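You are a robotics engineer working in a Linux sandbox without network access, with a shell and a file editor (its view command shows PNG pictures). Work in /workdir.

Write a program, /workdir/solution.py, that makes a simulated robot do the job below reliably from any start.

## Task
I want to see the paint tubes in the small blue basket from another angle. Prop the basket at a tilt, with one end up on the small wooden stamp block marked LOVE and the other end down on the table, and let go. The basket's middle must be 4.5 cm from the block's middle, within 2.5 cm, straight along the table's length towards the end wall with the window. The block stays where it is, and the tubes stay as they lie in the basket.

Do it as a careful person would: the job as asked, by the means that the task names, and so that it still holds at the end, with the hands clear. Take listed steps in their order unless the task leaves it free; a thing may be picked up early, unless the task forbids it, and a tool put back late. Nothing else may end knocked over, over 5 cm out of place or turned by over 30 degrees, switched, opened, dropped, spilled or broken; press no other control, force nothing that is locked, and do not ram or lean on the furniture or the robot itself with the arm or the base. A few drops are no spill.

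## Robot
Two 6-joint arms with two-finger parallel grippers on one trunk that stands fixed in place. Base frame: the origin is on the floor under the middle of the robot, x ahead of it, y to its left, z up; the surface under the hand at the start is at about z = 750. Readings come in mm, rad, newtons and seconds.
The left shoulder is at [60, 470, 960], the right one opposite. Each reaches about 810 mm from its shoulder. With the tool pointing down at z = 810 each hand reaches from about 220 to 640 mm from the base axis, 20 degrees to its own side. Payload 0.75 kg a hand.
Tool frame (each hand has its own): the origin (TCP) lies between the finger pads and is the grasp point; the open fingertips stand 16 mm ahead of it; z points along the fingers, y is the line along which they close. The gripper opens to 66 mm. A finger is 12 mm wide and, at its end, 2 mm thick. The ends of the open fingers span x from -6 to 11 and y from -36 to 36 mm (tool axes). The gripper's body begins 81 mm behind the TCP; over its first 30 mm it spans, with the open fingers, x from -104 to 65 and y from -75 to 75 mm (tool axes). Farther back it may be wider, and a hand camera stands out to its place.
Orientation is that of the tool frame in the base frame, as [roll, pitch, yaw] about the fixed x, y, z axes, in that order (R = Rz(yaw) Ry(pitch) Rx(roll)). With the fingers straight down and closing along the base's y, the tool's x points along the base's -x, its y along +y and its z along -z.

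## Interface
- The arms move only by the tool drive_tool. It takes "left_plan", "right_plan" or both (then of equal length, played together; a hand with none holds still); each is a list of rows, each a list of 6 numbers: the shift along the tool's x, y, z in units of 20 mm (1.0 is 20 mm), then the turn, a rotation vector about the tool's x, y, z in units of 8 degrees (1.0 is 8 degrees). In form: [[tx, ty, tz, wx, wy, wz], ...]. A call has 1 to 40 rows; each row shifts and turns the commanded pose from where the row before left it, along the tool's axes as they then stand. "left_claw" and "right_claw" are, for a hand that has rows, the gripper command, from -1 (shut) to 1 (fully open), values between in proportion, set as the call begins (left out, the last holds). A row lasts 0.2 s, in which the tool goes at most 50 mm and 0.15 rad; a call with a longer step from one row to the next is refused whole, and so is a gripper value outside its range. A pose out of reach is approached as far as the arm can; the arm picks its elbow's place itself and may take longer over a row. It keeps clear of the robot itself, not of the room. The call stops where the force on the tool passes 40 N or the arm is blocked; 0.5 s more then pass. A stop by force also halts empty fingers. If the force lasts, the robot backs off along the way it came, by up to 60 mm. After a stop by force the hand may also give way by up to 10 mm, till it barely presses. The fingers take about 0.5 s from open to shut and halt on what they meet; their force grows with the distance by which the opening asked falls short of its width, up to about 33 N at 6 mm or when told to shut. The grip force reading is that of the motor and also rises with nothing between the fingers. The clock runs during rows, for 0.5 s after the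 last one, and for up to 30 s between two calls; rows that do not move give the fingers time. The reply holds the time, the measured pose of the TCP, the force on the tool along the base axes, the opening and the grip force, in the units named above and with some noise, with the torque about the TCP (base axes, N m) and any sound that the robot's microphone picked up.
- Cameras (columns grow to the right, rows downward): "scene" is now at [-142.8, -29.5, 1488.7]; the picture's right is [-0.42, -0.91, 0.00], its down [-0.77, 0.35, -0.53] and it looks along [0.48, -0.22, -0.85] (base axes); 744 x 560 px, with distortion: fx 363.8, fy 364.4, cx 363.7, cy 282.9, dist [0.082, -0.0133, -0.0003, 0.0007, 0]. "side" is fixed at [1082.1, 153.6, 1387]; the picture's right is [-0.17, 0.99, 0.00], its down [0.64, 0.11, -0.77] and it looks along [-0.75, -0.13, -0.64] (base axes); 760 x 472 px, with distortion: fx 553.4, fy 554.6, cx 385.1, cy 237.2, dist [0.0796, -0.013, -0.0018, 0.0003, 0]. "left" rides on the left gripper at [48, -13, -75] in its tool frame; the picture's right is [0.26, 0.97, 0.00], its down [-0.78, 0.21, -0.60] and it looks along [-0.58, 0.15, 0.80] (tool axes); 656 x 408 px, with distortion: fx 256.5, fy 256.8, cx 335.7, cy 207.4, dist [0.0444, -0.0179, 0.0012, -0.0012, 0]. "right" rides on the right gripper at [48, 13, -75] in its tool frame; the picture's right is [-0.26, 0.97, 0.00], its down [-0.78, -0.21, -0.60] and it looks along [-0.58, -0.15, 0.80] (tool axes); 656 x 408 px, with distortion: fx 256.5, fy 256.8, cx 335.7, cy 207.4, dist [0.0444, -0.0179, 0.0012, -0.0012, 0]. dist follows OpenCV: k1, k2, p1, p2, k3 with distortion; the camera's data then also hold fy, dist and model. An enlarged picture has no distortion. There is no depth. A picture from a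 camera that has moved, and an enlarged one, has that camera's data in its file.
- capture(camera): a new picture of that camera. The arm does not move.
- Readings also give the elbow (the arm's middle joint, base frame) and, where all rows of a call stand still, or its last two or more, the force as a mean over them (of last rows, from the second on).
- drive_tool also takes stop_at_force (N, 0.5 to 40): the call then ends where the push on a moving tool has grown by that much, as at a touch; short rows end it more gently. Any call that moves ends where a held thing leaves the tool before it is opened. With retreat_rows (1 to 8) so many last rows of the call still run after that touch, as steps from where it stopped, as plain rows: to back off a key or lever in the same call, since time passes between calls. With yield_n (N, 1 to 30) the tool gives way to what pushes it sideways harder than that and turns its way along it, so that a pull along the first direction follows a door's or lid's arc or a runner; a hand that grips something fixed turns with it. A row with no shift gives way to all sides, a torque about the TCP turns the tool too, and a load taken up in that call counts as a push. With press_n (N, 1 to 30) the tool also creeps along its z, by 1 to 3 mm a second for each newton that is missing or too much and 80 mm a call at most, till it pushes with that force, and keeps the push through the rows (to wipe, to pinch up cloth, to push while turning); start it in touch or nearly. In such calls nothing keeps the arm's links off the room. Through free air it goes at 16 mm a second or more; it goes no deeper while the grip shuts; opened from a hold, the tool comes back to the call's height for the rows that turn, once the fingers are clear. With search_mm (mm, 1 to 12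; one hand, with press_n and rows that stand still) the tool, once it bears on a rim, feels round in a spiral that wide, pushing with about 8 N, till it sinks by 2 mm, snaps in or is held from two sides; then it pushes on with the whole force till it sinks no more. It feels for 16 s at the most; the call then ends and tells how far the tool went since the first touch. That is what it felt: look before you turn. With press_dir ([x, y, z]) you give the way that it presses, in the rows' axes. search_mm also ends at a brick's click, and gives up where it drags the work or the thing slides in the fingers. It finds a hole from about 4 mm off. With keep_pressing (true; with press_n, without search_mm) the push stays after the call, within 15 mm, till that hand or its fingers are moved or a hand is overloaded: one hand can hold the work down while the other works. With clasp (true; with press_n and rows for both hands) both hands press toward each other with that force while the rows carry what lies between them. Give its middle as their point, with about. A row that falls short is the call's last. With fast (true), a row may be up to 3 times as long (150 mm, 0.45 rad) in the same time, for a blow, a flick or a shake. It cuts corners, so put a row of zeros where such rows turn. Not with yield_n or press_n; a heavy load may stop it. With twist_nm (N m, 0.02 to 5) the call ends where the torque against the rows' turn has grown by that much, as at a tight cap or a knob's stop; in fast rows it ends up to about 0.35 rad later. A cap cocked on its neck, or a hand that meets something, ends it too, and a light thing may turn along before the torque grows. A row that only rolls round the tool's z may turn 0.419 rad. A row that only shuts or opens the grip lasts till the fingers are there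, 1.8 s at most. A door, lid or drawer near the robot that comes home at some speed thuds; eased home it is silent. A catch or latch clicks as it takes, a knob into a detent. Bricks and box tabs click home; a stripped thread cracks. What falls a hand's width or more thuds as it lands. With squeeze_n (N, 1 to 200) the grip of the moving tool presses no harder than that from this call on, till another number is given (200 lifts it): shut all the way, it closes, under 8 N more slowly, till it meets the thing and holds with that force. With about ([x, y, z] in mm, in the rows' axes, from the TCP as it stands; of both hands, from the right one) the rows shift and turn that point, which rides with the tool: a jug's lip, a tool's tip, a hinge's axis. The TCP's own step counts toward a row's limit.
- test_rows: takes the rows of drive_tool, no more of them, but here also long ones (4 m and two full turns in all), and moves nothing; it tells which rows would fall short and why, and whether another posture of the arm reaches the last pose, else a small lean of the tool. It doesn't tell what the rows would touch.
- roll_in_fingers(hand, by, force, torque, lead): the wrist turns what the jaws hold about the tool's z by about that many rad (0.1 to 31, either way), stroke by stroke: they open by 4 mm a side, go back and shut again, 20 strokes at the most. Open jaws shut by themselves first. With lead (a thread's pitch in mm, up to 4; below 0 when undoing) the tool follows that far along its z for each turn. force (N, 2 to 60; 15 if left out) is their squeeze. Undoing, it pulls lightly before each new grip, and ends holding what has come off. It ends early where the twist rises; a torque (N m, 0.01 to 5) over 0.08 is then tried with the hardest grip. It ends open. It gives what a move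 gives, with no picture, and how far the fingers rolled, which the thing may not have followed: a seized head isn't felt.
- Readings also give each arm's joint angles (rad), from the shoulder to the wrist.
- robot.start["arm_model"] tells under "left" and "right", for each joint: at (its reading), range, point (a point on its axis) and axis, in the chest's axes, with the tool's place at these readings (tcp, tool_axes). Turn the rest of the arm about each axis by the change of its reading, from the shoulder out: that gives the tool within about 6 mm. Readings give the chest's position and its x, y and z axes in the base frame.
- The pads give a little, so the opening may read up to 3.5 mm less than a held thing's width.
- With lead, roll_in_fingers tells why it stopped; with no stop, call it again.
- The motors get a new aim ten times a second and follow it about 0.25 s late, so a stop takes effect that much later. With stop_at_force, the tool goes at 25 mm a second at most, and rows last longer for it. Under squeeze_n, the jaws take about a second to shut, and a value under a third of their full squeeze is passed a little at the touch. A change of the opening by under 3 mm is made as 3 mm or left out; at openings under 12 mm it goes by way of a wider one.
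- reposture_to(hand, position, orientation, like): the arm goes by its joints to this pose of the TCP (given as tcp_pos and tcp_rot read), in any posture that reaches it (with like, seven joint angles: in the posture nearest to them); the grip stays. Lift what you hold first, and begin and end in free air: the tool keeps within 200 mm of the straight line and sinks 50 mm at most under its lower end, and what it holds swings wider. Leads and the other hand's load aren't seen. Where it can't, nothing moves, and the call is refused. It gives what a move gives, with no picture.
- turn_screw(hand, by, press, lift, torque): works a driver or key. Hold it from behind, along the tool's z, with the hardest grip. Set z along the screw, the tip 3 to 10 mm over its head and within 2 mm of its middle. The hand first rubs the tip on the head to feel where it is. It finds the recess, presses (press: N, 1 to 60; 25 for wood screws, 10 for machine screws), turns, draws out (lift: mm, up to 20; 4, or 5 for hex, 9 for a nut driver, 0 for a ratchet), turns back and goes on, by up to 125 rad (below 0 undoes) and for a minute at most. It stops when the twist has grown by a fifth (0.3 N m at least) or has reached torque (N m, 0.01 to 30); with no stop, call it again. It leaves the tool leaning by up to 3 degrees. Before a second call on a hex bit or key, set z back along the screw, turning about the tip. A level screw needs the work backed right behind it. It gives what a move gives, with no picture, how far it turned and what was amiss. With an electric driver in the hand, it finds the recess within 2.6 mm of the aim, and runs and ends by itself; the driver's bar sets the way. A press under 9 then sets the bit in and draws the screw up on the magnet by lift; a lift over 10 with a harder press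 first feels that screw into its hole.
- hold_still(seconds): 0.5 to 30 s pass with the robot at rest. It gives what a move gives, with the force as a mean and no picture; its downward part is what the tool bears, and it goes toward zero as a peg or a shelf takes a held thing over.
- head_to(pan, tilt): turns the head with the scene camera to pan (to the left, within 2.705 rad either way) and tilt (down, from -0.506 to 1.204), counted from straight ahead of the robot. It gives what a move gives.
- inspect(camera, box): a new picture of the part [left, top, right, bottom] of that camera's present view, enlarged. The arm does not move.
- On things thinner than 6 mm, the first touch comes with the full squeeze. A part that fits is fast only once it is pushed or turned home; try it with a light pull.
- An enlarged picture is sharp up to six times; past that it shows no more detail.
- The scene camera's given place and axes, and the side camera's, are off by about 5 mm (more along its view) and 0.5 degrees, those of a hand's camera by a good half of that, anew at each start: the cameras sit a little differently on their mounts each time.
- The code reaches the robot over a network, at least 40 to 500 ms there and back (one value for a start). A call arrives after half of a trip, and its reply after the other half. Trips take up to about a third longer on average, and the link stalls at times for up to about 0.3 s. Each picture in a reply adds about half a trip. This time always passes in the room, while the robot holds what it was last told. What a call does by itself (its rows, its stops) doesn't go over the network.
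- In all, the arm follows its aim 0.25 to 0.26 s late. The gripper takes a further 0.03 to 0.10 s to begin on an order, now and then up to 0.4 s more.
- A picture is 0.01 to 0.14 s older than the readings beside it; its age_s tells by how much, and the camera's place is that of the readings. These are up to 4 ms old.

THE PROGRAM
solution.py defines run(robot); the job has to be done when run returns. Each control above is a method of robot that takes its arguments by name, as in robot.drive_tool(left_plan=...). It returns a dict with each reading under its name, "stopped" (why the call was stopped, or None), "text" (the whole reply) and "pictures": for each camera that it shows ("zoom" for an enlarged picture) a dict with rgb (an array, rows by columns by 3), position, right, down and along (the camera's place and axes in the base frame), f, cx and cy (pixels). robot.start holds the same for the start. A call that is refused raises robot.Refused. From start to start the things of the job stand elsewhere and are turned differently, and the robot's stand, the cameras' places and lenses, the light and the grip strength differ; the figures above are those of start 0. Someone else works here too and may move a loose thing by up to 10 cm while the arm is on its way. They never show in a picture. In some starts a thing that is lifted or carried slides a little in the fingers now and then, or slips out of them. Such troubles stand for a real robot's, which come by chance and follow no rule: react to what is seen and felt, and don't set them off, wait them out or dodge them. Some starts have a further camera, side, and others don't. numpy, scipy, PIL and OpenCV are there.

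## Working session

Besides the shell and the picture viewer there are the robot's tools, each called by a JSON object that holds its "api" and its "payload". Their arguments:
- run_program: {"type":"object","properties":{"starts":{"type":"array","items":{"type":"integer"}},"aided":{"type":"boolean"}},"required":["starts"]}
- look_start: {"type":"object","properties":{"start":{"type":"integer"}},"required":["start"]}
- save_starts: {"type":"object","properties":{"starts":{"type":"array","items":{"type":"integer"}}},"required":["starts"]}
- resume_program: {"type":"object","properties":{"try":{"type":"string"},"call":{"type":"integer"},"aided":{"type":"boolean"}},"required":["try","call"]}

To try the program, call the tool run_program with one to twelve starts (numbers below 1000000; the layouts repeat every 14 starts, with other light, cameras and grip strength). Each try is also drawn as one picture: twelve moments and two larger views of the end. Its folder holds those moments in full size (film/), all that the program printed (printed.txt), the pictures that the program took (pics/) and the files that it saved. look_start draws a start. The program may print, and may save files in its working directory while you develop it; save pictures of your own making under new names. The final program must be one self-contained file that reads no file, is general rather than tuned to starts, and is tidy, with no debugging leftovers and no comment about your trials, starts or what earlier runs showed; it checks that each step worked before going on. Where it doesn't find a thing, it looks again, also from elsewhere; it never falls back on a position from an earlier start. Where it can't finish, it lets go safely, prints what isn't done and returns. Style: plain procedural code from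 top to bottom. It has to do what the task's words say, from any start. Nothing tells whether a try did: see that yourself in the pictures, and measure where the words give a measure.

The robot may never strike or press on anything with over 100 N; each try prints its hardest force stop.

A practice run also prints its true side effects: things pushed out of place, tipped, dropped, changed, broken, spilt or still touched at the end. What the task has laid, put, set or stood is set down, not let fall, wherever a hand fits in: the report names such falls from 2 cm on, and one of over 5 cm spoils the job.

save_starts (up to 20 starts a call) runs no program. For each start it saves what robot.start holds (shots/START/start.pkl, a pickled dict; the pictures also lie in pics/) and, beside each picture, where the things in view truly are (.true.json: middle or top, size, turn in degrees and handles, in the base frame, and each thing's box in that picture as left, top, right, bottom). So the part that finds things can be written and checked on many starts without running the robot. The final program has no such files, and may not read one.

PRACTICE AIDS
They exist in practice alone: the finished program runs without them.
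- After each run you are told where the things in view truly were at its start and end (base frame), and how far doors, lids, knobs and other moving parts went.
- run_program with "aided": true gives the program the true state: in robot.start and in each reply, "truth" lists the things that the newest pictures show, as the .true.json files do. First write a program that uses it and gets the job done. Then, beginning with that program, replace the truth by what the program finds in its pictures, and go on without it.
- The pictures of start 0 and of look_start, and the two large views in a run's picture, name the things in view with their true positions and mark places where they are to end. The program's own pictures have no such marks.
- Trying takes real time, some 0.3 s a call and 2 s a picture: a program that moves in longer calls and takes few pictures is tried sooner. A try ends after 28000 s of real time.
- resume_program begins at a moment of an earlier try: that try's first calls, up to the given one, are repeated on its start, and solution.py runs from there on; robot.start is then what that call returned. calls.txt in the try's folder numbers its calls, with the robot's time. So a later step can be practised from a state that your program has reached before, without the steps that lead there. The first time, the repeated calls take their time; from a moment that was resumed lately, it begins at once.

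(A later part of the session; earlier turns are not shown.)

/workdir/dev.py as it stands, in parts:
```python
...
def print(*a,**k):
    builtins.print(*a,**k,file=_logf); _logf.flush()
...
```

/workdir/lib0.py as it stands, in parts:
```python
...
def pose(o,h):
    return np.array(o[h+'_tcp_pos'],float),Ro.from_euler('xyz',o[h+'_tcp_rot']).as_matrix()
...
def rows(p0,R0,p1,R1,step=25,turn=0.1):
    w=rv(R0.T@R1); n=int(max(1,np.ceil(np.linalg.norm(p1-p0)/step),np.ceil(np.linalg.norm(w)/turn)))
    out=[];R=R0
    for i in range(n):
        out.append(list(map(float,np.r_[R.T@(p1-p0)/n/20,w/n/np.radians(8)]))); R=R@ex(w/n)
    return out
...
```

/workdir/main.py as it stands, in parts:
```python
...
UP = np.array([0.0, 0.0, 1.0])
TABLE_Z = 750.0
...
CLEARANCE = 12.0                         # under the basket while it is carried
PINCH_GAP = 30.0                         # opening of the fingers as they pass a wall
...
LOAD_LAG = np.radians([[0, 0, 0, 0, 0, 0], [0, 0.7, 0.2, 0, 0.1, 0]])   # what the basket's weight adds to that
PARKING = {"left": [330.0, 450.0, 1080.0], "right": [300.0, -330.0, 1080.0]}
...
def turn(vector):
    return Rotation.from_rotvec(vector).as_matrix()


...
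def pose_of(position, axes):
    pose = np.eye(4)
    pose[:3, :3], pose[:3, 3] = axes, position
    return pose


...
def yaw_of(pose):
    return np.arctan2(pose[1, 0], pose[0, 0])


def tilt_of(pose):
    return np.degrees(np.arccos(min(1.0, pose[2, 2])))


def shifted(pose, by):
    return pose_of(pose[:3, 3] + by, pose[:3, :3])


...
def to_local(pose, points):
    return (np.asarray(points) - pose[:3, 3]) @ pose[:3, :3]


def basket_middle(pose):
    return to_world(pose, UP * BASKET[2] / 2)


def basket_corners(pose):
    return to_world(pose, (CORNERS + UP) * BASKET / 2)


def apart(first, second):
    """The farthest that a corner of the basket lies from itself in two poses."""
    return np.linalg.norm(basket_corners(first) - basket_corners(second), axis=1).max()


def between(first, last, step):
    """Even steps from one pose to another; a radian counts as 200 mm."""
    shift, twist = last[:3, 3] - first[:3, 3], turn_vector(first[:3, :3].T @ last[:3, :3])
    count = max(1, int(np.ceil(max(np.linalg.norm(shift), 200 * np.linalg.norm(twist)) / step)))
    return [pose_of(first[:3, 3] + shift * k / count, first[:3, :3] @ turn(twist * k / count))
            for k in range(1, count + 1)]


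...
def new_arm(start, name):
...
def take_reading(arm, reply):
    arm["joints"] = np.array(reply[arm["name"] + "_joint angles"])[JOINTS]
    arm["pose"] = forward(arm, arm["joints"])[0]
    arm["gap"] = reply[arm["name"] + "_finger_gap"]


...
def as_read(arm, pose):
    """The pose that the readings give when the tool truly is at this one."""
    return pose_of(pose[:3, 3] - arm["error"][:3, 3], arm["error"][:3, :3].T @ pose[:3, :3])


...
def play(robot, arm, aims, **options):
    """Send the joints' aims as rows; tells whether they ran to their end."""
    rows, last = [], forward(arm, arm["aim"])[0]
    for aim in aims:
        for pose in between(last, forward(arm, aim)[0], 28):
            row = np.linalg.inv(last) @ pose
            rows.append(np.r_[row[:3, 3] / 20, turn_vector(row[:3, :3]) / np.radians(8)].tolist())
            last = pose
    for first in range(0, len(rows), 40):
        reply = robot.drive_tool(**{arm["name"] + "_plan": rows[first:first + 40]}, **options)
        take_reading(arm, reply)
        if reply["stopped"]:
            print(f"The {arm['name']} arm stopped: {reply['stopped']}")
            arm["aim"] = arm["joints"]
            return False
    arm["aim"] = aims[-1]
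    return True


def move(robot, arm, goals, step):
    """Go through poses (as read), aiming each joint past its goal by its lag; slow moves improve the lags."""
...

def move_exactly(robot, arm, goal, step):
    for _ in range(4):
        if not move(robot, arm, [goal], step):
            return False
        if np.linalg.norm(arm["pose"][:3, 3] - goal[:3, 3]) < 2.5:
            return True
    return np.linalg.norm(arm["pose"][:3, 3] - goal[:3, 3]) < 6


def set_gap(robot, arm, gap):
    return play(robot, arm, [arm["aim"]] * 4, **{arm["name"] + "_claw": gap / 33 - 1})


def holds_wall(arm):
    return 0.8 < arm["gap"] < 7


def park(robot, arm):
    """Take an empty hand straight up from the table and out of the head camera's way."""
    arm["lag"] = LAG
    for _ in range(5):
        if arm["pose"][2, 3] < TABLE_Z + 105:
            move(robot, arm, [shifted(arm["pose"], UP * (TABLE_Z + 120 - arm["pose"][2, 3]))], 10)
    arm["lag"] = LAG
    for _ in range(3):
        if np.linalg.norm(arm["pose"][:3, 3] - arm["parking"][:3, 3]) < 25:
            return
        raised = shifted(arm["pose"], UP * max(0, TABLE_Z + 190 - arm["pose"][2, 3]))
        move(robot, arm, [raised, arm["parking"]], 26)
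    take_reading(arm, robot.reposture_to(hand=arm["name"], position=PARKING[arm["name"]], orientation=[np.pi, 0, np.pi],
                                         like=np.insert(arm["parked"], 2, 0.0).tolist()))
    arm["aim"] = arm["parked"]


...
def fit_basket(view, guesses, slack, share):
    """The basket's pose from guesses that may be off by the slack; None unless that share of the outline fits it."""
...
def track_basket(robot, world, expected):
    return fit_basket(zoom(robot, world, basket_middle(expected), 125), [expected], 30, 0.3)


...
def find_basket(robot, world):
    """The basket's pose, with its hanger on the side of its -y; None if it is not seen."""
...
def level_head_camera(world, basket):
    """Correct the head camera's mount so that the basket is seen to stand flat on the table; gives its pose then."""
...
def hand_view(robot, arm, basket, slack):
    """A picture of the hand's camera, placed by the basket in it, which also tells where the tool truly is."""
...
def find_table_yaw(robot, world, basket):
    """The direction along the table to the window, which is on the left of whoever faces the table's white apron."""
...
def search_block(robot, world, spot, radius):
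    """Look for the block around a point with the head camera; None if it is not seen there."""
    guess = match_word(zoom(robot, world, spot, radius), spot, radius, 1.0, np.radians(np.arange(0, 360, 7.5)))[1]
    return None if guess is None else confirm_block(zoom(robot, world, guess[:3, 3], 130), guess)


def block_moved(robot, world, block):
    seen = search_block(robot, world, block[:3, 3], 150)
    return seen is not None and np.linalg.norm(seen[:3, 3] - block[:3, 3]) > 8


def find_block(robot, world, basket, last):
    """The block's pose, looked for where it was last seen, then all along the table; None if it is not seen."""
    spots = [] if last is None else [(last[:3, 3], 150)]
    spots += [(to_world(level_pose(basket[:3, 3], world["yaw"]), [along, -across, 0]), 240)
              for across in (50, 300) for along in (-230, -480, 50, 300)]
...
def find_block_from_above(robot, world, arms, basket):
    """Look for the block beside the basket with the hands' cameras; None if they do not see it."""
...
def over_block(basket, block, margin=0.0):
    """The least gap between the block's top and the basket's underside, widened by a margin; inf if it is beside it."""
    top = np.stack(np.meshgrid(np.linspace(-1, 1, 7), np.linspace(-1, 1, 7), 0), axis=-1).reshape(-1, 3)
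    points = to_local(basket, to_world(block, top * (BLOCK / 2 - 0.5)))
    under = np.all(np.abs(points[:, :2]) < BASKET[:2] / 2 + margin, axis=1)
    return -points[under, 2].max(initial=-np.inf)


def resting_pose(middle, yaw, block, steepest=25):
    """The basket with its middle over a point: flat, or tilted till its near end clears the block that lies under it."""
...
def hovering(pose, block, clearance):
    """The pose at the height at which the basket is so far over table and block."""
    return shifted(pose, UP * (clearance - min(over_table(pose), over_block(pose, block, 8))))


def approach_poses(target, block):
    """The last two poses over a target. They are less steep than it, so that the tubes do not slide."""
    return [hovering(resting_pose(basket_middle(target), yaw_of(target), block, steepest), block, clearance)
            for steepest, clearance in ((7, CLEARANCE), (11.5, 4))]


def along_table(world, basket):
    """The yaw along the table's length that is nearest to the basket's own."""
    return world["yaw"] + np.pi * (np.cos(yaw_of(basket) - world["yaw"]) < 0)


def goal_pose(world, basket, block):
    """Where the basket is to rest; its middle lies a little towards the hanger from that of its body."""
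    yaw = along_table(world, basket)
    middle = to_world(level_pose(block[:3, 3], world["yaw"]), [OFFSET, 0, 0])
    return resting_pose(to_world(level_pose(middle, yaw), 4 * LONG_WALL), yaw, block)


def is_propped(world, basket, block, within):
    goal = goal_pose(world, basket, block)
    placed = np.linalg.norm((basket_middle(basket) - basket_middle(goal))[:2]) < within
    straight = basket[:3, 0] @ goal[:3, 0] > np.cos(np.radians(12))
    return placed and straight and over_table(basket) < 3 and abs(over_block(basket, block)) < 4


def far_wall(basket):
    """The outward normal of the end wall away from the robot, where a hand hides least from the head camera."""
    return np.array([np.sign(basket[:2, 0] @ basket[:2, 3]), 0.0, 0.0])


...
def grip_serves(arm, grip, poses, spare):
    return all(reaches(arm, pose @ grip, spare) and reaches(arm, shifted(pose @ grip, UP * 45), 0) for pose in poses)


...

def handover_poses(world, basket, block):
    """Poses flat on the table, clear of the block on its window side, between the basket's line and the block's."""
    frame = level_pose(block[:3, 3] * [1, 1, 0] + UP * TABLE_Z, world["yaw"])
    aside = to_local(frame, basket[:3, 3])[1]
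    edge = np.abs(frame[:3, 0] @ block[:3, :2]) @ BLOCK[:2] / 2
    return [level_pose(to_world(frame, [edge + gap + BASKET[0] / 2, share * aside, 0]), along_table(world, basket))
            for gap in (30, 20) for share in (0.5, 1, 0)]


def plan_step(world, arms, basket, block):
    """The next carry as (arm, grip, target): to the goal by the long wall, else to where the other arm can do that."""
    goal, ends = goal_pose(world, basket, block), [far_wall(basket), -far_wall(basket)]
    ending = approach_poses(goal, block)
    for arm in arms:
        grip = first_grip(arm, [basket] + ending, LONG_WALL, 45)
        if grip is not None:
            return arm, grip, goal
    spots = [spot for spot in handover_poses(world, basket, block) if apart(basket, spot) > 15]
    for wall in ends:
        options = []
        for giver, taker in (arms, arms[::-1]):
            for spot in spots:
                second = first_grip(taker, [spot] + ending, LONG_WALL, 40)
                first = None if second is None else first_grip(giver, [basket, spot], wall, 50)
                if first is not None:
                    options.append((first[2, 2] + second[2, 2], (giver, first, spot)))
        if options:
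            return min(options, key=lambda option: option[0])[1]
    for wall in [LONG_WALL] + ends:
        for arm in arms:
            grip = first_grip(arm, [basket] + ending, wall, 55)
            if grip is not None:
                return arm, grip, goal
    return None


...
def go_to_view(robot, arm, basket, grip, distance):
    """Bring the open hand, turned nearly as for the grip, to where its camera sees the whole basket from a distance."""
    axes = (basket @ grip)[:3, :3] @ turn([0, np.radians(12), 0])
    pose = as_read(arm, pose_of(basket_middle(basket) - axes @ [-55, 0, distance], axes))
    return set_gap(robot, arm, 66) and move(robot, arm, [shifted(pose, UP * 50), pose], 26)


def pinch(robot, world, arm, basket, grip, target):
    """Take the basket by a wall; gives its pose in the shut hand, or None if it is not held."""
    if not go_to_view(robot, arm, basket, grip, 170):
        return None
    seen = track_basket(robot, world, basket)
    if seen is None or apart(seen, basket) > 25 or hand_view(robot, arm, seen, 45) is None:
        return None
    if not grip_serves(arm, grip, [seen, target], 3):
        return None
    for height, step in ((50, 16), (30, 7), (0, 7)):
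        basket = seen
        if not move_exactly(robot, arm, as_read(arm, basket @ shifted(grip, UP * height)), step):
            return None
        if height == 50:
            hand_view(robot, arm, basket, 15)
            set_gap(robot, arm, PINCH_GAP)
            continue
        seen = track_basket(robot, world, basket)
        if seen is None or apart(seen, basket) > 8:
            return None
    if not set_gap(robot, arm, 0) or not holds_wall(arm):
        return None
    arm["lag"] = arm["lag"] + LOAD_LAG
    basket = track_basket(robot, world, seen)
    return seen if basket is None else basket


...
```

```bash
cd /workdir && sed -n 328,465p main.py
```

```text
def outside_by(pose, eye, rays):
    """How far each ray passes outside the basket's outline; below zero it goes through the basket."""
    eye = to_local(pose, eye) - UP * BASKET[2] / 2
    on_outline = np.sum(EDGE_FACES * eye > BASKET / 2, axis=1) == 1
    first, second = CORNERS[EDGES[on_outline].T] * BASKET / 2 - eye
    normals = np.cross(first, second)
    normals *= (np.sign(normals @ eye) / np.linalg.norm(normals, axis=1))[:, None]
    angles = rays @ pose[:3, :3] @ normals.T
    return angles.max(axis=1) * np.linalg.norm(first + second, axis=1)[angles.argmax(axis=1)] / 2


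def nudged(pose, change):
    return pose_of(pose[:3, 3] + change[:3], turn(change[3:] / 100) @ pose[:3, :3])


def settle(guess, eye, rays, slack):
    """Fit the basket's outline to rays, first sliding it on the level, then freely, with weak springs to the guess.

    Gives the pose, each ray's miss and how firmly the rays fix the pose in its loosest direction."""
    on_table, free = np.array([0.01, 0.01, 1e6, 1e6, 1e6, 0.01]), np.full(6, 0.007)
    change = np.zeros(6)
    for scale, stiffness in [(slack / 4, on_table)] * 8 + [(scale, free) for scale in np.geomspace(3, 0.3, 14)]:
        misses = np.array([outside_by(nudged(guess, change + probe), eye, rays) for probe in np.eye(7, 6) / 100])
        miss, slopes = misses[-1], (misses[:-1] - misses[-1]) * 100
        weighted = slopes / (1 + (miss / scale) ** 2) / np.where(miss < -3 * scale, 4, 1)
        step = np.linalg.solve(weighted @ slopes.T + np.diag(stiffness), weighted @ miss + stiffness * change)
        change = np.clip(change - step, -80, 80)
    return nudged(guess, change), miss, np.linalg.eigvalsh(weighted @ slopes.T)[0]


def fit_basket(view, guesses, slack, share):
    """The basket's pose from guesses that may be off by the slack; None unless that share of the outline fits it."""
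    eye, outline = view["pose"][:3, 3], blue_outline(view)
    best, most = None, 80
    for guess in guesses:
        rays = outline[outside_by(guess, eye, outline) < slack]
        if len(rays) < most:
            continue
        pose, miss, firmness = settle(guess, eye, rays, slack)
        fitting = np.sum(np.abs(miss) < 0.6)
        near_table = -35 < pose[2, 3] - TABLE_Z < 110 and tilt_of(pose) < 35
        if near_table and firmness > 0.002 and fitting > max(most, share * len(rays), 4 * np.sum(miss > 2)):
            best, most = pose, fitting
            if fitting > 0.9 * len(rays):
                break
    return best


def track_basket(robot, world, expected):
    return fit_basket(zoom(robot, world, basket_middle(expected), 125), [expected], 30, 0.3)


def hanger_side(view, basket):
    """The sign of the basket's y on the side of its wire hanger, judged where that would stand against the table."""
    far = -np.sign(to_local(basket, view["pose"][:3, 3])[1])
    bar = np.stack(np.meshgrid(np.linspace(-30, 30, 21), 0, np.linspace(-6, 6, 25), indexing="ij"), axis=-1)[:, 0]
    colours = sample(np.float32(view["rgb"]), to_pixels(view, to_world(basket, bar + HANGER * [0, far, 1])))
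    return far if np.mean(np.any(~is_wood(colours), axis=1)) > 0.6 else -far


def head_views(robot, world):
    """The head camera's picture as it stands, then turned to one side after another."""
    yield look(robot, world)
    for pan, tilt in ((-0.1, 0.8), (0.5, 0.8), (-0.8, 0.8), (-0.1, 1.1)):
        yield turn_head(robot, world, pan, tilt)


def find_basket(robot, world):
    """The basket's pose, with its hanger on the side of its -y; None if it is not seen."""
    for wide in head_views(robot, world):
        _, _, stats, centres = cv2.connectedComponentsWithStats(blue_mask(wide["rgb"]))
        for patch in 1 + np.argsort(-stats[1:, cv2.CC_STAT_AREA])[:6]:
            spot = on_level(wide, centres[patch], TABLE_Z + BASKET[2] / 2)[0]
            scale = np.linalg.norm(spot - wide["pose"][:3, 3]) / wide["lens"][0, 0]
            if np.hypot(*spot[:2]) > 1000 or stats[patch, cv2.CC_STAT_AREA] * scale ** 2 < 4000:
                continue
            view = zoom(robot, world, spot, 135)
            guesses = [level_pose(spot - UP * BASKET[2] / 2, yaw) for yaw in np.radians([45, 75, 15, 105, 165, 135])]
            basket = fit_basket(view, guesses, 40, 0.65)
            if basket is not None:
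                return basket if hanger_side(view, basket) < 0 else basket @ level_pose([0, 0, 0], np.pi)
    return None


def level_head_camera(world, basket):
    """Correct the head camera's mount so that the basket is seen to stand flat on the table; gives its pose then."""
    camera = view_of(world["scene"], world["mount"])["pose"]
    levelling = turn(np.cross(basket[:3, 2], UP))
    fix = pose_of(camera[:3, 3] - levelling @ camera[:3, 3], levelling)
    fix[2, 3] += TABLE_Z - (fix @ basket)[2, 3]
    world["mount"] = world["mount"] @ np.linalg.inv(camera) @ fix @ camera
    return fix @ basket


def hand_view(robot, arm, basket, slack):
    """A picture of the hand's camera, placed by the basket in it, which also tells where the tool truly is."""
    view = view_of(robot.capture(camera=arm["name"])["pictures"][arm["name"]])
    tool = pose_of(arm["pose"][:3, 3] + arm["error"][:3, 3], arm["error"][:3, :3] @ arm["pose"][:3, :3])
    view["pose"] = tool @ np.linalg.inv(arm["pose"]) @ view["pose"]
    seen = fit_basket(view, [shifted(basket, UP * share * slack) for share in (0, 0.25, -0.25)], slack, 0.4)
    if seen is None or apart(seen, basket) > 1.3 * slack:
        return None
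    fix = basket @ np.linalg.inv(seen)
    arm["error"] = pose_of((fix @ tool - arm["pose"])[:3, 3], fix[:3, :3] @ arm["error"][:3, :3])
    return dict(view, pose=fix @ view["pose"])


# ---------------------------------------------------------------- seeing the table and the block

def find_table_yaw(robot, world, basket):
    """The direction along the table to the window, which is on the left of whoever faces the table's white apron."""
    for wide in head_views(robot, world):
        view = zoom(robot, world, basket[:3, 3], 330)
        grey = cv2.GaussianBlur(view["rgb"][..., 2], (0, 0), 1.0)
        lines, edges = cv2.createLineSegmentDetector().detect(grey)[0], []
        for ends in [] if lines is None else lines.reshape(-1, 2, 2):
            first, second = on_level(view, ends, TABLE_Z)
            if np.linalg.norm(second - first) < 150:
                continue
            normal = (ends[1] - ends[0])[::-1] * [-1, 1] / np.linalg.norm(ends[1] - ends[0])
            beside = np.linspace(*ends, 20) + 3 * np.array([normal, -normal])[:, None]
            wood, white = sorted(np.median(sample(np.float32(view["rgb"]), beside), axis=1), key=min)
            if is_wood(wood) and not is_wood(white) and white.min() > 90:
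                edges.append((second - first) * np.sign(np.cross(basket[:3, 3] - first, second - first)[2]))
        if edges:
            along = max(edges, key=np.linalg.norm)
            return np.arctan2(along[1], along[0])
    return None


def word_template(yaw, pitch):
    """The ink of the word on a level square patch whose columns run along x and whose rows run against y."""
    fine, count = 0.1, 2 * int(21 / pitch) + 1
    ink = np.zeros((round(count * pitch / fine),) * 2, np.uint8)
    for width, points in LETTERS:
        turned = np.array(points) @ turn(UP * yaw)[:2, :2]
        cv2.polylines(ink, [np.int32(turned / fine + len(ink) / 2)], False, 255, int(width / fine))
    return cv2.resize(np.float32(ink), (count, count), interpolation=cv2.INTER_AREA)
```

```bash
cd /workdir && cat runs/011_start2/out.txt | cut -c1-200; cat an9.py
```

```text
  TRUE BLOCK 0 ([412.0, -107.0, 762.0], -45.0, 0)
9 t12 find_basket [595.2 146.  741.1] y45.2 p-0.2 r0.2| true [597 136 789] y-45 t0 foot0
13 t12 find_block [ 415.4 -107.8  774. ] y-45.0 p-0.0 r0.0
13 t12 plan_step left lean 35 [83.5  0.  40.8] -> [485.   -3.5 750. ] y45.2 p-0.0 r0.0
17 t20 hand_view E [-3.4 -1.3 -3. ] [1.  0.4 1.2]
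21 t27 pinch None gap 65.9 | true [597 136 789] y-45 t0 foot0
25 t34 find_basket [595.1 141.5 750.1] y45.2 p0.0 r0.0| true [597 136 789] y-45 t0 foot0
27 t34 find_block [ 415.4 -108.3  774. ] y-45.0 p-0.0 r0.0
27 t34 plan_step left lean 35 [83.5  0.  40.8] -> [484.9  -3.9 750. ] y45.2 p-0.0 r0.0
31 t41 hand_view E [-3.5 -1.7 -3. ] [1.1 0.6 1.2]
36 t48 hand_view FAILED
46 t60 pinch [594.9 142.3 751.1] y44.7 p-0.4 r0.1 gap 2.3 tcp[84.  -1.  43.1]| true [597 136 790] y-46 t0 foot0
50 t63 steer err[ 0.5  4.7 -2.2] [ 1.9 -1.3 -1.2] low 6.1 tcp[83.6 -0.7 41.3]| true [597 140 798] y-46 t2 foot5
52 t64 steer err[-1.   2.7 -4.2] [0.4 0.3 0.3] low 7.2 tcp[83.6 -1.  41.3]| true [597 139 796] y-45 t1 foot6
54 t68 steer err[ 2.3  2.9 -2. ] [ 0.8 -0.3  0. ] low 8.4 tcp[82.7 -0.2 41.9]| true [571 102 799] y-45 t1 foot8
56 t71 steer err[-1.2  3.6 -1.6] [ 0.8 -0.7 -0.7] low 8.7 tcp[83.6 -0.8 41.9]| true [540  67 799] y-46 t1 foot8
58 t74 steer err[ 0.5  1.5 -1.7] [ 0.8 -0.3 -0.2] low 8.8 tcp[84.7 -0.3 41.1]| true [514  29 799] y-45 t1 foot9
60 t78 steer err[ 1.   5.2 -5.4] [ 1.2 -1.2 -0.5] low 4.1 tcp[83.1 -0.5 41.6]| true [487  -5 796] y-46 t2 foot4
62 t79 steer err[1.3 1.6 0.9] [ 0.8 -0.5 -0.4] low 11.4 tcp[83.3 -0.4 41.9]| true [487  -8 802] y-45 t1 foot12
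64 t81 steer err[-1.4  2.6 -2.7] [ 0.8 -0.1 -0.7] low -0.1 tcp[83.6 -0.9 42.3]| true [485  -7 790] y-46 t1 foot0
66 t83 steer err[1.9 1.5 1.5] [-0.2 -0.3 -0.7] low 0.2 tcp[84.1 -0.4 40.6]| true [487  -5 789] y-46 t0 foot0
71 t94 find_basket [485.5  -0.  750.1] y43.8 p-0.1 r0.1| true [487  -5 789] y-46 t0 foot0
73 t94 find_block [ 415.4 -107.8  774. ] y-45.0 p-0.0 r0.0
73 t94 plan_step right lean 30 [-27.   48.4  45.8] -> [440.  -77.5 769.1] y45.2 p13.0 r0.0
77 t100 hand_view E [ 3.7 -2.3  2.6] [-0.6 -2.   3.8]
80 t105 hand_view E [ 1.7 -1.9  1.6] [-1.  -2.4  3.5]
88 t114 pinch [484.3   1.9 750.1] y43.2 p-0.1 r-0.1 gap 2.3 tcp[-26.3  43.8  45.3]| true [486  -3 789] y-47 t0 foot0
92 t117 steer err[-2.6 -1.3 -0.9] [ 0.6  1.2 -0.1] low 30.9 tcp[-26.2  44.   45. ]| true [484  -5 821] y-45 t1 foot30
94 t120 steer err[3.3 3.  5.3] [ 0.6 -0.9  0.5] low 35.0 tcp[-27.2  44.3  43.8]| true [469 -37 827] y-45 t2 foot35
96 t121 steer err[ 0.5 -0.7 -1. ] [ 0.3  0.2 -0.5] low 27.2 tcp[-26.8  45.4  44.3]| true [467 -41 821] y-45 t3 foot27
  TUBE MOVED 97 tube1 [ 1. 30.] -> [ 8. 35.] -40.0
  TUBE MOVED 97 tube0 [  1. -16.] -> [ 14. -19.] -44.0
  TRUE BLOCK 97 ([411.0, -108.0, 762.0], -45.0, 0)
98 t124 track_basket jump 34.3 [443.1 -71.9 768.4] y45.9 p11.6 r0.0| true [450 -71 807] y-44 t12 foot1
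98 t124 steer err[  1.2   3.6 -15.1] [-3.2  3.2  0.7] low 1.3 tcp[-36.   45.4  65.7]| true [450 -71 807] y-44 t12 foot1
100 t126 steer err[-3.1  1.6 -3.3] [ 0.7  1.4 -0.2] low 18.0 tcp[-35.6  44.7  66.3]| true [445 -76 818] y-45 t8 foot17
102 t128 steer err[ 1.7 -1.2  0.5] [-0.3 -0.4  0.5] low 6.7 tcp[-36.  45.  66.]| true [449 -77 812] y-45 t11 foot6
104 t130 steer err[1.2 0.1 0.8] [ 0.2 -0.  -0.3] low -0.1 tcp[-36.3  45.1  66.3]| true [450 -77 807] y-45 t13 foot0
109 t138 find_basket [442.9 -78.4 768.7] y45.3 p12.7 r0.1| true [451 -77 807] y-45 t13 foot0
The basket is propped on the block.
END along 50.2 side -6.4 | true [451 -77 807] y-45 t13 foot0 tubes [array([ 14., -19.]), array([ 8., 35.])] t 138.0
from an6 import *
import time,sys
def setup(k):
    st=pickle.load(open(f'shots/{k}/start.pkl','rb')); T=truth(k)
    arms=[new_arm(st,n) for n in('right','left')]
    c=np.array(T['small basket']['centre'])+7.5*b; c[2]=750
    s=np.array(T['rubber stamp']['centre'],float); s[2]=774
    return arms,level_pose(c,np.pi/4),level_pose(s,-np.pi/4)
def wr(arm,P):
    q=inverse(arm,P,arm['parked']); return -99 if q is None else np.degrees(q[4])
def chain(arms,B,K):
    w=dict(yaw=np.pi/4); out=[]; s=K[:3,3]
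    for i in range(4):
        r=plan_step(w,arms,B,K)
        if r is None: out.append('NONE'); break
        arm,g,tg=r
        ax=(B@g)[:3,:3]@turn([0,np.radians(12),0]); V=pose_of(basket_middle(B)-ax@[-55,0,170],ax)
        out.append('%s L%.0f x%.0f d %s %s wr v%.0f p%.0f g%.0f a%.0f to %.0f %.0f'%(arm['name'][0],np.degrees(np.arccos(-g[2,2])),g[0,3],dist(arm,B@g),dist(arm,tg@g),wr(arm,V),wr(arm,shifted(B@g,UP*50)),wr(arm,B@g),wr(arm,approach_poses(tg,K)[0]@g),(tg[:3,3]-s)@a,-(tg[:3,3]-s)@b)); B=tg
        if tilt_of(tg)>3: break
    return out
if __name__=='__main__':
  for k in range(14):
    t=time.time(); print(k,' | '.join(chain(*setup(k))),'%.1fs'%(time.time()-t))
```

```bash
cd /workdir && sed -n 1,22p runs/011_start2/moves.txt | cut -c1-260; ls runs/011_start2 runs/011_start2/pics | head -60
```

```text
1 r q [ 29.4 -17.  103.2   0.4  92.3  29.5] want [-30.02 -31.1   34.95  -0.48  -6.59 -30.05] moved [-30.71 -30.94  35.18   0.29  -6.59 -30.48] lag [-0.69  0.16  0.23  0.77 -0.   -0.44] F [10, 7, 8] [-0.3, 0.33, -0.04] gap 65.9 
2 l q [  5.1 -17.  104.2  -1.1  92.6   5.1] want [ 50.76 -18.84  19.56  -0.35  -3.16  50.58] moved [ 51.51 -19.6   20.4   -1.09  -3.09  51.39] lag [ 0.75 -0.75  0.84 -0.74  0.06  0.81] F [-10, 1, -7] [-0.06, 0.4, -0.08] gap 65.9 
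14 l q [  5.1 -16.8 103.8  -1.2  92.5   5.1] want [-0.75  0.75 -0.84  0.74 -0.06 -0.81] moved [ 0.    0.23 -0.4  -0.11 -0.11  0.  ] lag [ 0.75 -0.53  0.44 -0.86 -0.05  0.81] F [-6, 1, -2] [0.06, 0.09, -0.02] gap 65.9 
15 l q [ 26.1  21.8  92.6   9.   44.5 -24.6] want [ 20.72  38.75 -11.22  11.83 -48.07 -30.51] moved [ 21.03  38.56 -11.23  10.2  -47.96 -29.68] lag [ 0.31 -0.19 -0.01 -1.63  0.11  0.83] F [3, -2, 6] [0.26, 0.33, -0.08] gap 65.9 
18 l q [ 19.5  49.9  61.   23.7  39.6 -41. ] want [ -6.8   28.09 -32.15  16.1   -4.8  -17.17] moved [ -6.65  28.13 -31.57  14.73  -4.93 -16.44] lag [ 0.16  0.04  0.58 -1.37 -0.12  0.72] F [-24, 7, 3] [0.04, -0.38, 0.1] gap 65.9 
19 l q [ 19.4  49.9  60.5  24.   39.9 -41.2] want [-0.16 -2.29 -0.75  2.19  0.12 -1.05] moved [-0.06  0.   -0.52  0.29  0.29 -0.17] lag [ 0.1   2.29  0.23 -1.9   0.16  0.88] F [-6, 2, -6] [0.03, -0.38, 0.12] gap 65.9 
20 l q [ 19.4  49.9  61.   24.2  39.3 -41.4] want [-0.1  -2.56  0.73  2.08 -0.81 -1.09] moved [ 0.    0.    0.52  0.17 -0.57 -0.23] lag [ 0.1   2.56 -0.22 -1.91  0.24  0.86] F [26, -8, -5] [0.17, 0.37, -0.23] gap 65.9 
21 l q [ 19.4  49.9  61.   24.3  39.4 -41.5] want [-0.1  -2.84 -0.54  1.92  0.39 -0.86] moved [ 0.    0.    0.    0.11  0.11 -0.06] lag [ 0.1   2.84  0.54 -1.81 -0.28  0.8 ] F [1, -2, -8] [0.08, -0.18, 0.03] gap 65.9 
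22 l q [ 19.2  48.1  60.1  21.3  43.2 -39.1] want [-0.1  -4.49 -1.86 -2.2   3.92  2.57] moved [-0.23 -1.78 -0.92 -2.98  3.78  2.41] lag [-0.13  2.72  0.95 -0.77 -0.14 -0.16] F [-1, 0, -8] [-0.16, -0.34, 0.14] gap 65.9 
23 l q [  5.2 -17.5 103.8  -1.1  92.8   5.1] want [-15.11 -66.64  44.08 -21.66  49.87  43.37] moved [-13.98 -65.6   43.72 -22.4   49.62  44.18] lag [ 1.13  1.04 -0.36 -0.74 -0.26  0.81] F [11, -2, 4] [-0.04, -0.42, 0.0] gap 65.9 
28 l q [  5.1 -17.6 103.8  -1.1  93.    5.1] want [-1.13 -1.04  0.36  0.74  0.26 -0.81] moved [-0.11 -0.11  0.    0.    0.17  0.  ] lag [ 1.02  0.92 -0.36 -0.74 -0.08  0.81] F [8, -1, 2] [0.07, -0.32, -0.01] gap 65.9 
29 l q [ 25.   21.9  92.1  11.4  44.6 -27.9] want [ 19.86  39.52 -11.5   13.84 -48.66 -33.68] moved [ 19.88  39.48 -11.75  12.49 -48.41 -33.  ] lag [ 0.02 -0.04 -0.24 -1.35  0.24  0.68] F [3, -1, 7] [0.25, 0.38, -0.1] gap 65.9 
32 l q [ 19.4  50.   61.   23.6  39.3 -40.9] want [ -5.68  27.92 -31.5   13.76  -5.04 -13.95] moved [ -5.56  28.13 -31.05  12.2   -5.27 -13.01] lag [ 0.12  0.21  0.44 -1.55 -0.23  0.94] F [-24, 6, 2] [0.03, -0.37, 0.1] gap 65.9 
33 l q [ 19.4  50.   60.6  24.2  39.5 -41.4] want [-0.12 -2.46 -0.44  2.5   0.23 -1.42] moved [ 0.    0.   -0.4   0.57  0.17 -0.52] lag [ 0.12  2.46  0.04 -1.93 -0.06  0.91] F [15, -5, -5] [0.18, 0.28, -0.13] gap 65.9 
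34 l q [ 19.4  49.9  61.   24.7  39.4 -41.6] want [-0.12 -2.86  0.76  1.98  0.06 -1.03] moved [ 0.   -0.11  0.4   0.52 -0.06 -0.17] lag [ 0.12  2.74 -0.36 -1.47 -0.12  0.86] F [23, -8, -6] [0.09, -0.25, 0.05] gap 65.9 
35 l q [ 19.4  49.7  61.   24.7  39.5 -41.7] want [-0.12 -3.06  0.36  1.47  0.12 -0.86] moved [ 0.   -0.23  0.    0.    0.06 -0.11] lag [ 0.12  2.83 -0.36 -1.47 -0.06  0.75] F [22, -8, -7] [0.04, -0.27, 0.09] gap 65.9 
37 l q [ 19.4  49.6  61.1  24.7  39.5 -41.7] want [-0.12 -2.83  0.36  1.47  0.06 -0.75] moved [ 0.   -0.06  0.06  0.    0.    0.  ] lag [ 0.12  2.77 -0.3  -1.47 -0.06  0.75] F [22, -8, -6] [0.06, -0.17, 0.03] gap 30.0 
38 l q [ 19.3  51.3  61.4  25.9  36.9 -43.4] want [-0.12  1.58  0.72  2.76 -2.74 -2.4 ] moved [-0.11  1.66  0.34  1.2  -2.58 -1.66] lag [ 0.01  0.08 -0.38 -1.56  0.17  0.74] F [5, -2, 5] [0.15, 0.35, -0.21] gap 30.0 
39 l q [ 19.5  51.5  61.6  25.7  37.4 -43.4] want [ 0.26 -0.08  0.38  1.57  0.55 -0.74] moved [ 0.17  0.23  0.17 -0.17  0.52  0.  ] lag [-0.09  0.31 -0.21 -1.74 -0.03  0.74] F [-8, 2, 4] [-0.13, -0.34, 0.2] gap 30.0 
40 l q [ 19.5  51.3  61.7  26.1  37.2 -43.8] want [ 0.09 -3.02  0.21  1.74 -0.44 -0.74] moved [ 0.   -0.23  0.11  0.4  -0.23 -0.4 ] lag [-0.09  2.79 -0.09 -1.34  0.21  0.34] F [18, -6, -7] [0.1, 0.08, -0.08] gap 30.0 
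42 l q [ 19.5  54.3  62.3  27.7  34.5 -45.5] want [ 0.09  2.83  0.56  3.55 -3.18 -2.95] moved [ 0.    3.04  0.57  1.55 -2.69 -1.72] lag [-0.09  0.21  0.01 -2.    0.49  1.23] F [-16, 6, 6] [0.15, 0.39, -0.23] gap 30.0 
43 l q [ 19.5  54.1  61.9  28.5  34.  -46.6] want [ 0.09 -2.92 -0.76  2.01 -0.66 -1.56] moved [ 0.   -0.23 -0.4   0.8  -0.52 -1.09] lag [-0.09  2.7   0.36 -1.2   0.15  0.47] F [10, -3, -7] [0.17, 0.35, -0.2] gap 30.0 
runs/011_start2:
calls.txt
film
film.png
moves.pkl
moves.txt
out.txt
pics
printed.txt
solution.py

runs/011_start2/pics:
000_left.json
000_left.png
000_right.json
000_right.png
000_scene.json
000_scene.png
000_side.json
000_side.png
004_scene.json
004_scene.png
006_scene.json
006_scene.png
007_zoom.json
007_zoom.png
009_scene.json
009_scene.png
010_zoom.json
010_zoom.png
011_scene.json
011_scene.png
012_zoom.json
012_zoom.png
013_zoom.json
013_zoom.png
014_zoom.json
014_zoom.png
018_zoom.json
018_zoom.png
019_left.json
019_left.png
028_scene.json
028_scene.png
029_zoom.json
029_zoom.png
030_zoom.json
030_zoom.png
031_zoom.json
031_zoom.png
035_zoom.json
035_zoom.png
036_left.json
036_left.png
042_left.json
042_left.png
048_zoom.json
048_zoom.png
052_zoom.json
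052_zoom.png
```

```bash
cd /workdir && cp main.py main_v2.py && python3 - <<'EOF'
import re
s=open('main.py').read()
def rep(a,b,n=1):
    global s
    assert s.count(a)==n,(a,s.count(a))
    s=s.replace(a,b)

rep('''        reply = robot.drive_tool(**{arm["name"] + "_plan": rows[first:first + 40]}, **options)
        take_reading(arm, reply)
''','''        try:
            reply = robot.drive_tool(**{arm["name"] + "_plan": rows[first:first + 40]}, **options)
        except robot.Refused as refusal:
            print(f"The {arm['name']} arm refused a move: {refusal}")
            return False
        take_reading(arm, reply)
''')

rep('''def move_exactly(robot, arm, goal, step):
    for _ in range(4):
        if not move(robot, arm, [goal], step):
            return False
        if np.linalg.norm(arm["pose"][:3, 3] - goal[:3, 3]) < 2.5:
            return True
    return np.linalg.norm(arm["pose"][:3, 3] - goal[:3, 3]) < 6
''','''def move_exactly(robot, arm, goal):
    """Creep to a pose (as read); tells whether the fingers' line of closing is right and the rest near enough."""
    for _ in range(4):
        if not move(robot, arm, [goal], 7):
            return False
        miss = to_local(goal, arm["pose"][:3, 3])
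        if np.linalg.norm(miss) < 2.5:
            break
    return abs(miss[1]) < 5 and np.linalg.norm(miss) < 8
''')

rep('''    """Take an empty hand straight up from the table and out of the head camera's way."""''',
    '''    """Take an empty hand straight up from the table and out of the head camera's way; tells whether it is there."""''')
rep('''        if np.linalg.norm(arm["pose"][:3, 3] - arm["parking"][:3, 3]) < 25:
            return
''','''        if np.linalg.norm(arm["pose"][:3, 3] - arm["parking"][:3, 3]) < 25:
            return True
''')
rep('''    take_reading(arm, robot.reposture_to(hand=arm["name"], position=PARKING[arm["name"]], orientation=[np.pi, 0, np.pi],
                                         like=np.insert(arm["parked"], 2, 0.0).tolist()))
    arm["aim"] = arm["parked"]
''','''    try:
        reply = robot.reposture_to(hand=arm["name"], position=PARKING[arm["name"]], orientation=[np.pi, 0, np.pi],
                                   like=np.insert(arm["parked"], 2, 0.0).tolist())
    except robot.Refused:
        return False
    take_reading(arm, reply)
    arm["aim"] = arm["joints"] if reply["stopped"] else arm["parked"]
    return not reply["stopped"]
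''')

rep('''def fit_basket(view, guesses, slack, share):
    """The basket's pose from guesses that may be off by the slack; None unless that share of the outline fits it."""
''','''def fit_basket(view, guesses, slack, share, whole=True):
    """The basket's pose from guesses that may be off by the slack; None unless that share of the outline fits it.

    Unless the whole pose is asked for, what the outline in view does not fix stays as it was guessed."""
''')
rep('''        if near_table and firmness > 0.002 and fitting > max(most, share * len(rays), 4 * np.sum(miss > 2)):
''','''        fixed = firmness > 0.002 or not whole
        if near_table and fixed and fitting > max(most, share * len(rays), 4 * np.sum(miss > 2)):
''')
rep('''def hand_view(robot, arm, basket, slack):''','''def hand_view(robot, arm, basket, slack, whole=True):''')
rep('''    seen = fit_basket(view, [shifted(basket, UP * share * slack) for share in (0, 0.25, -0.25)], slack, 0.4)
''','''    guesses = [shifted(basket, UP * share * slack) for share in ((0, 0.25, -0.25) if whole else (0,))]
    seen = fit_basket(view, guesses, slack, 0.4, whole)
''')

rep('''def block_moved(robot, world, block):
    seen = search_block(robot, world, block[:3, 3], 150)
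    return seen is not None and np.linalg.norm(seen[:3, 3] - block[:3, 3]) > 8


def find_block(robot, world, basket, last):
    """The block's pose, looked for where it was last seen, then all along the table; None if it is not seen."""
    spots = [] if last is None else [(last[:3, 3], 150)]
''','''def block_moved(robot, world):
    """Whether the block is seen away from its known place; if so, that is put right."""
    seen = search_block(robot, world, world["block"][:3, 3], 150)
    if seen is None or np.linalg.norm(seen[:3, 3] - world["block"][:3, 3]) < 8:
        return False
    world["block"] = seen
    return True


def find_block(robot, world, basket):
    """The block's pose, looked for where it was last seen, then all along the table; None if it is not seen."""
    spots = [] if world["block"] is None else [(world["block"][:3, 3], 150)]
''')

i=s.index('def pinch(robot'); 
s=s[:i]+'''def still_there(robot, world, basket, within):
    """The basket's pose if it is seen where it was, else None."""
    seen = track_basket(robot, world, basket)
    return seen if seen is not None and apart(seen, basket) < within else None


def come_over_wall(robot, world, arm, basket, grip, target):
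    """Bring the half-open fingers over a wall, guided by the hand's camera; gives the basket's pose, or None."""
    if not go_to_view(robot, arm, basket, grip, 170):
        return None
    basket = still_there(robot, world, basket, 25)
    if basket is None or hand_view(robot, arm, basket, 45) is None or not grip_serves(arm, grip, [basket, target], 3):
        return None
    if not move(robot, arm, [as_read(arm, basket @ shifted(grip, UP * 50))], 12):
        return None
    if still_there(robot, world, basket, 8) is None:
        return None
    hand_view(robot, arm, basket, 15, whole=False)
    return basket if set_gap(robot, arm, PINCH_GAP) else None


def pinch(robot, world, arm, basket, grip, target):
    """Take the basket by a wall; gives its pose in the shut hand, or None if it is not held."""
    basket = come_over_wall(robot, world, arm, basket, grip, target)
    for height in (30, 0):
        if basket is None or not move_exactly(robot, arm, as_read(arm, basket @ shifted(grip, UP * height))):
            return None
        basket = still_there(robot, world, basket, 8)
    if basket is None or not set_gap(robot, arm, 0) or not holds_wall(arm):
        return None
    arm["lag"] = arm["lag"] + LOAD_LAG
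    seen = track_basket(robot, world, basket)
    return basket if seen is None else seen


def steer(robot, world, arm, basket, target, step):
    """Move the held basket to a pose; gives the pose that it has then, or None if it has left the fingers."""
    hold = np.linalg.inv(basket) @ arm["pose"]
    move(robot, arm, [pose @ hold for pose in between(basket, target, 20)], step)
    if not holds_wall(arm):
        return None
    expected = arm["pose"] @ np.linalg.inv(hold)
    seen = track_basket(robot, world, expected)
    return expected if seen is None else seen


def carry(robot, world, arm, basket, target):
    """Lift the basket and bring it just over the target in short, watched legs; gives its pose as steer does.

    It ends early if the block has been moved, the basket is held back, or it has slid too low in the fingers."""
    depth = to_local(basket, arm["pose"][:3, 3])[2]
    legs = carrying_poses(basket, target, world["block"])
    for leg in legs:
        if block_moved(robot, world):
            return basket
        for _ in range(5):
            basket = steer(robot, world, arm, basket, leg, 3 if leg is legs[-1] else 7)
            if basket is None or to_local(basket, arm["pose"][:3, 3])[2] > depth + 11:
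                return basket
            if apart(basket, leg) < 6.5:
                break
        if apart(basket, leg) > 11:
            break
    return basket


def set_down(robot, world, arm, basket):
    """Lower the held basket where it is until the table, and the block if that is under it, bear it."""
    for press in (1, 1, 2, 3, 4):
        rest = resting_pose(basket_middle(basket), yaw_of(basket), world["block"])
        if np.abs(basket_corners(basket) - basket_corners(rest))[:, 2].max() < 2:
            return
        basket = steer(robot, world, arm, basket, shifted(rest, -UP * press), 2)
        if basket is None:
            return


def let_go(robot, arm):
    """Open the fingers and draw the hand clear; tells whether it is."""
    for _ in range(3):
        if arm["gap"] < PINCH_GAP - 5:
            set_gap(robot, arm, PINCH_GAP)
    return arm["gap"] > PINCH_GAP - 10 and park(robot, arm)


def prop_basket(robot, arms):
    """Do the job; gives what is left undone, or None."""
    world = dict(mount=np.eye(4), block=None)
    basket = find_basket(robot, world)
    if basket is None:
        return "the blue basket was not found"
    basket = level_head_camera(world, basket)
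    world["yaw"] = find_table_yaw(robot, world, basket)
    if world["yaw"] is None:
        return "the table's edge was not found"
    for carries_left in range(10, -1, -1):
        if world["block"] is None or basket[2, 3] < TABLE_Z + 6:
            block = find_block(robot, world, basket)
            world["block"] = find_block_from_above(robot, world, arms, basket) if block is None else block
            if world["block"] is None:
                return "the block marked LOVE was not found"
        if is_propped(world, basket, 12):
            return None
        step = plan_step(world, arms, basket)
        if step is None or not carries_left:
            return "no hand reaches both the basket and its place" if step is None else "the basket would not settle"
        arm, grip, target = step
        held = pinch(robot, world, arm, basket, grip, target)
        held = None if held is None else carry(robot, world, arm, held, target)
        if held is not None:
            set_down(robot, world, arm, held)
        if not let_go(robot, arm):
            return f"the {arm['name']} hand could not be drawn clear"
        basket = find_basket(robot, world)
        if basket is None:
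            return "the blue basket was lost from sight"


def run(robot):
    arms = [new_arm(robot.start, name) for name in ("right", "left")]
    for arm in arms:
        park(robot, arm)
    undone = prop_basket(robot, arms)
    print("The basket is propped on the block." if undone is None else f"Not done: {undone}.")
'''
rep('''def approach_poses(target, block):
    """The last two poses over a target. They are less steep than it, so that the tubes do not slide."""
    return [hovering(resting_pose(basket_middle(target), yaw_of(target), block, steepest), block, clearance)
            for steepest, clearance in ((7, CLEARANCE), (11.5, 4))]
''','''def approach_poses(target, block):
    """The last two poses over a target. They are less steep than it, so that the tubes do not slide."""
    return [hovering(resting_pose(basket_middle(target), yaw_of(target), block, steepest), block, clearance)
            for steepest, clearance in ((9, CLEARANCE), (11.5, 4))]


def carrying_poses(basket, target, block):
    """The ends of the legs by which the basket goes up, over and down to just over a target, as low as it safely can."""
    above, close = approach_poses(target, block)
    legs = [pose_of(basket[:3, 3], above[:3, :3])]
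    legs += between(legs[0], above, 60)
    for number, (first, last) in enumerate(zip(legs, legs[1:] + [above])):
        height = max(hovering(pose, block, CLEARANCE)[2, 3] for pose in [first] + between(first, last, 10))
        ...
''')
open('main_new.py','w').write(s)
EOF
cat an6.py
```

```text
import pickle,json,glob
from main import *
np.set_printoptions(precision=0,suppress=True,linewidth=200)
def truth(k):
    T={}
    for f in glob.glob(f'shots/{k}/pics/*.true.json'):
        d=json.load(open(f))
        for t in (d if isinstance(d,list) else d.get('things',d)):
            T[t['name']]=t
    return T
a=np.array([1,1,0])/2**.5; b=np.cross(UP,a)
def dist(arm,pose):
    q=inverse(arm,pose,arm['parked'])
    d=np.linalg.norm(to_world(pose,[0,0,-200])-arm['points'][1])
    return '%3.0f%s'%(d,' ' if q is not None else 'x')
if __name__=='__main__':
  for k in range(14):
    st=pickle.load(open(f'shots/{k}/start.pkl','rb')); T=truth(k)
    R,L=[new_arm(st,n) for n in('right','left')]
    c=np.array(T['small basket']['centre'])+7.5*b; c[2]=750
    B=level_pose(c,np.pi/4); s=np.array(T['rubber stamp']['centre'],float); s[2]=774; K=level_pose(s,-np.pi/4)
    w=dict(yaw=np.pi/4); G=goal_pose(w,B,K); H=handover_poses(w,B,K)
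    gl=grips(L,B,0,[25,35,45,55])
    print(k,'B u%.0f v%.0f K u%.0f v%.0f'%(c@a,-c@b,s@a,-s@b),'| L far',*[dist(L,B@g) for g in gl[1::2]],'near',*[dist(L,B@g) for g in gl[0:4:2]],'| Lho',*[dist(L,H[0]@g) for g in gl[1::2]],'| Rho',*[dist(R,H[0]@g) for g in grips(R,B,1,[15,25,35,45])],'| RB',*[dist(R,B@g) for g in grips(R,B,1,[35])],'| LG far',*[dist(L,G@g) for g in gl[1::2]])
```

```bash
cd /workdir && python3 - <<'EOF'
s=open('main_new.py').read()
def rep(a,b,n=1):
    global s
    assert s.count(a)==n,(a,s.count(a))
    s=s.replace(a,b)
i=s.index('def carrying_poses'); j=s.index('def along_table')
s=s[:i]+'''def carrying_poses(basket, target, block):
    """The ends of the legs that take the basket up, over to a target no higher than need be, and nearly down."""
    above, close = approach_poses(target, block)
    axes = above[:3, :3] if tilt_of(basket) > 4 else turn(UP * yaw_of(target))
    lifted = pose_of([basket[0, 3], basket[1, 3], above[2, 3]], axes)
    legs = [lifted] + [pose_of(pose[:3, 3], above[:3, :3]) for pose in between(lifted, above, 60)]
    way = [lifted] + [pose for ends in zip(legs, legs[1:]) for pose in between(*ends, 10)]
    rise = max(hovering(pose, block, CLEARANCE)[2, 3] for pose in way) - above[2, 3]
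    return [shifted(leg, UP * rise) for leg in legs] + [close]


'''+s[j:]
rep('''def goal_pose(world, basket, block):
    """Where the basket is to rest; its middle lies a little towards the hanger from that of its body."""
    yaw = along_table(world, basket)
''','''def goal_pose(world, basket):
    """Where the basket is to rest; its middle lies a little towards the hanger from that of its body."""
    yaw, block = along_table(world, basket), world["block"]
''')
rep('''def is_propped(world, basket, block, within):
    goal = goal_pose(world, basket, block)
    placed = np.linalg.norm((basket_middle(basket) - basket_middle(goal))[:2]) < within
''','''def is_propped(world, basket):
    goal = goal_pose(world, basket)
    placed = np.linalg.norm((basket_middle(basket) - basket_middle(goal))[:2]) < 12
''')
rep('abs(over_block(basket, block)) < 4','abs(over_block(basket, world["block"])) < 4')
rep('is_propped(world, basket, 12)','is_propped(world, basket)')
rep('''def handover_poses(world, basket, block):
    """Poses flat on the table, clear of the block on its window side, between the basket's line and the block's."""
''','''def handover_poses(world, basket):
    """Poses flat on the table, clear of the block on its window side, between the basket's line and the block's."""
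    block = world["block"]
''')
rep('def plan_step(world, arms, basket, block):','def plan_step(world, arms, basket):')
rep('''goal_pose(world, basket, block), [far_wall(basket), -far_wall(basket)]
    ending = approach_poses(goal, block)''','''goal_pose(world, basket), [far_wall(basket), -far_wall(basket)]
    ending = approach_poses(goal, world["block"])''')
rep('handover_poses(world, basket, block)','handover_poses(world, basket)')
open('main.py','w').write(s)
t=open('an9.py').read()
t=t.replace("w=dict(yaw=np.pi/4);","w=dict(yaw=np.pi/4,block=K);").replace("plan_step(w,arms,B,K)","plan_step(w,arms,B)")
open('an9.py','w').write(t)
EOF
python3 an9.py; awk 'length>120{print FILENAME": "FNR": "length}' main.py; nproc
```

```text
0 l L40 x84 d 554  506  wr v38 p38 g33 a18 to 133 -10 | r L30 x-27 d 536  497  wr v57 p40 g34 a39 to 39 -4 0.2s
1 l L35 x84 d 542  524  wr v44 p35 g30 a26 to 133 -56 | r L30 x-27 d 525  481  wr v56 p37 g31 a36 to 39 -4 0.2s
2 l L35 x84 d 544  520  wr v45 p38 g33 a25 to 123 -24 | r L25 x-27 d 524  494  wr v64 p43 g37 a44 to 39 -4 0.2s
3 l L45 x84 d 554  553  wr v27 p28 g24 a21 to 123 -19 | r L30 x-27 d 533  504  wr v57 p38 g32 a39 to 39 -4 0.2s
4 l L50 x84 d 564  553  wr v21 p29 g25 a16 to 133 -26 | r L35 x-27 d 537  495  wr v49 p33 g27 a32 to 39 -4 0.2s
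5 l L35 x84 d 539  525  wr v45 p39 g33 a26 to 133 -43 | r L30 x-27 d 528  485  wr v56 p38 g32 a37 to 39 -4 0.2s
6 l L35 x84 d 545  533  wr v45 p40 g35 a28 to 123 -52 | r L30 x-27 d 529  496  wr v56 p38 g32 a38 to 39 -4 0.2s
7 r L45 x-27 d 566  445  wr v33 p27 g22 a14 to 39 -4 0.1s
8 l L35 x-84 d 548  530  wr v54 p37 g31 a27 to 133 -58 | r L40 x-27 d 548  500  wr v40 p29 g24 a27 to 39 -4 0.2s
9 l L40 x84 d 555  547  wr v37 p36 g32 a25 to 123 -39 | r L30 x-27 d 529  498  wr v56 p38 g32 a39 to 39 -4 0.2s
10 l L35 x84 d 535  504  wr v43 p35 g30 a22 to 133 -99 | r L30 x-27 d 524  476  wr v55 p38 g32 a36 to 39 -4 0.2s
11 l L30 x84 d 534  520  wr v52 p39 g33 a31 to 123 -98 | r L25 x-27 d 527  491  wr v65 p44 g38 a43 to 39 -4 0.2s
12 l L40 x84 d 543  549  wr v36 p34 g29 a27 to 133 -43 | r L40 x-27 d 555  509  wr v41 p31 g25 a28 to 39 -4 0.2s
13 l L40 x84 d 546  536  wr v36 p32 g28 a24 to 133 -14 | r L35 x-27 d 542  500  wr v49 p34 g29 a33 to 39 -4 0.2s
main.py: 564: 121
2
```

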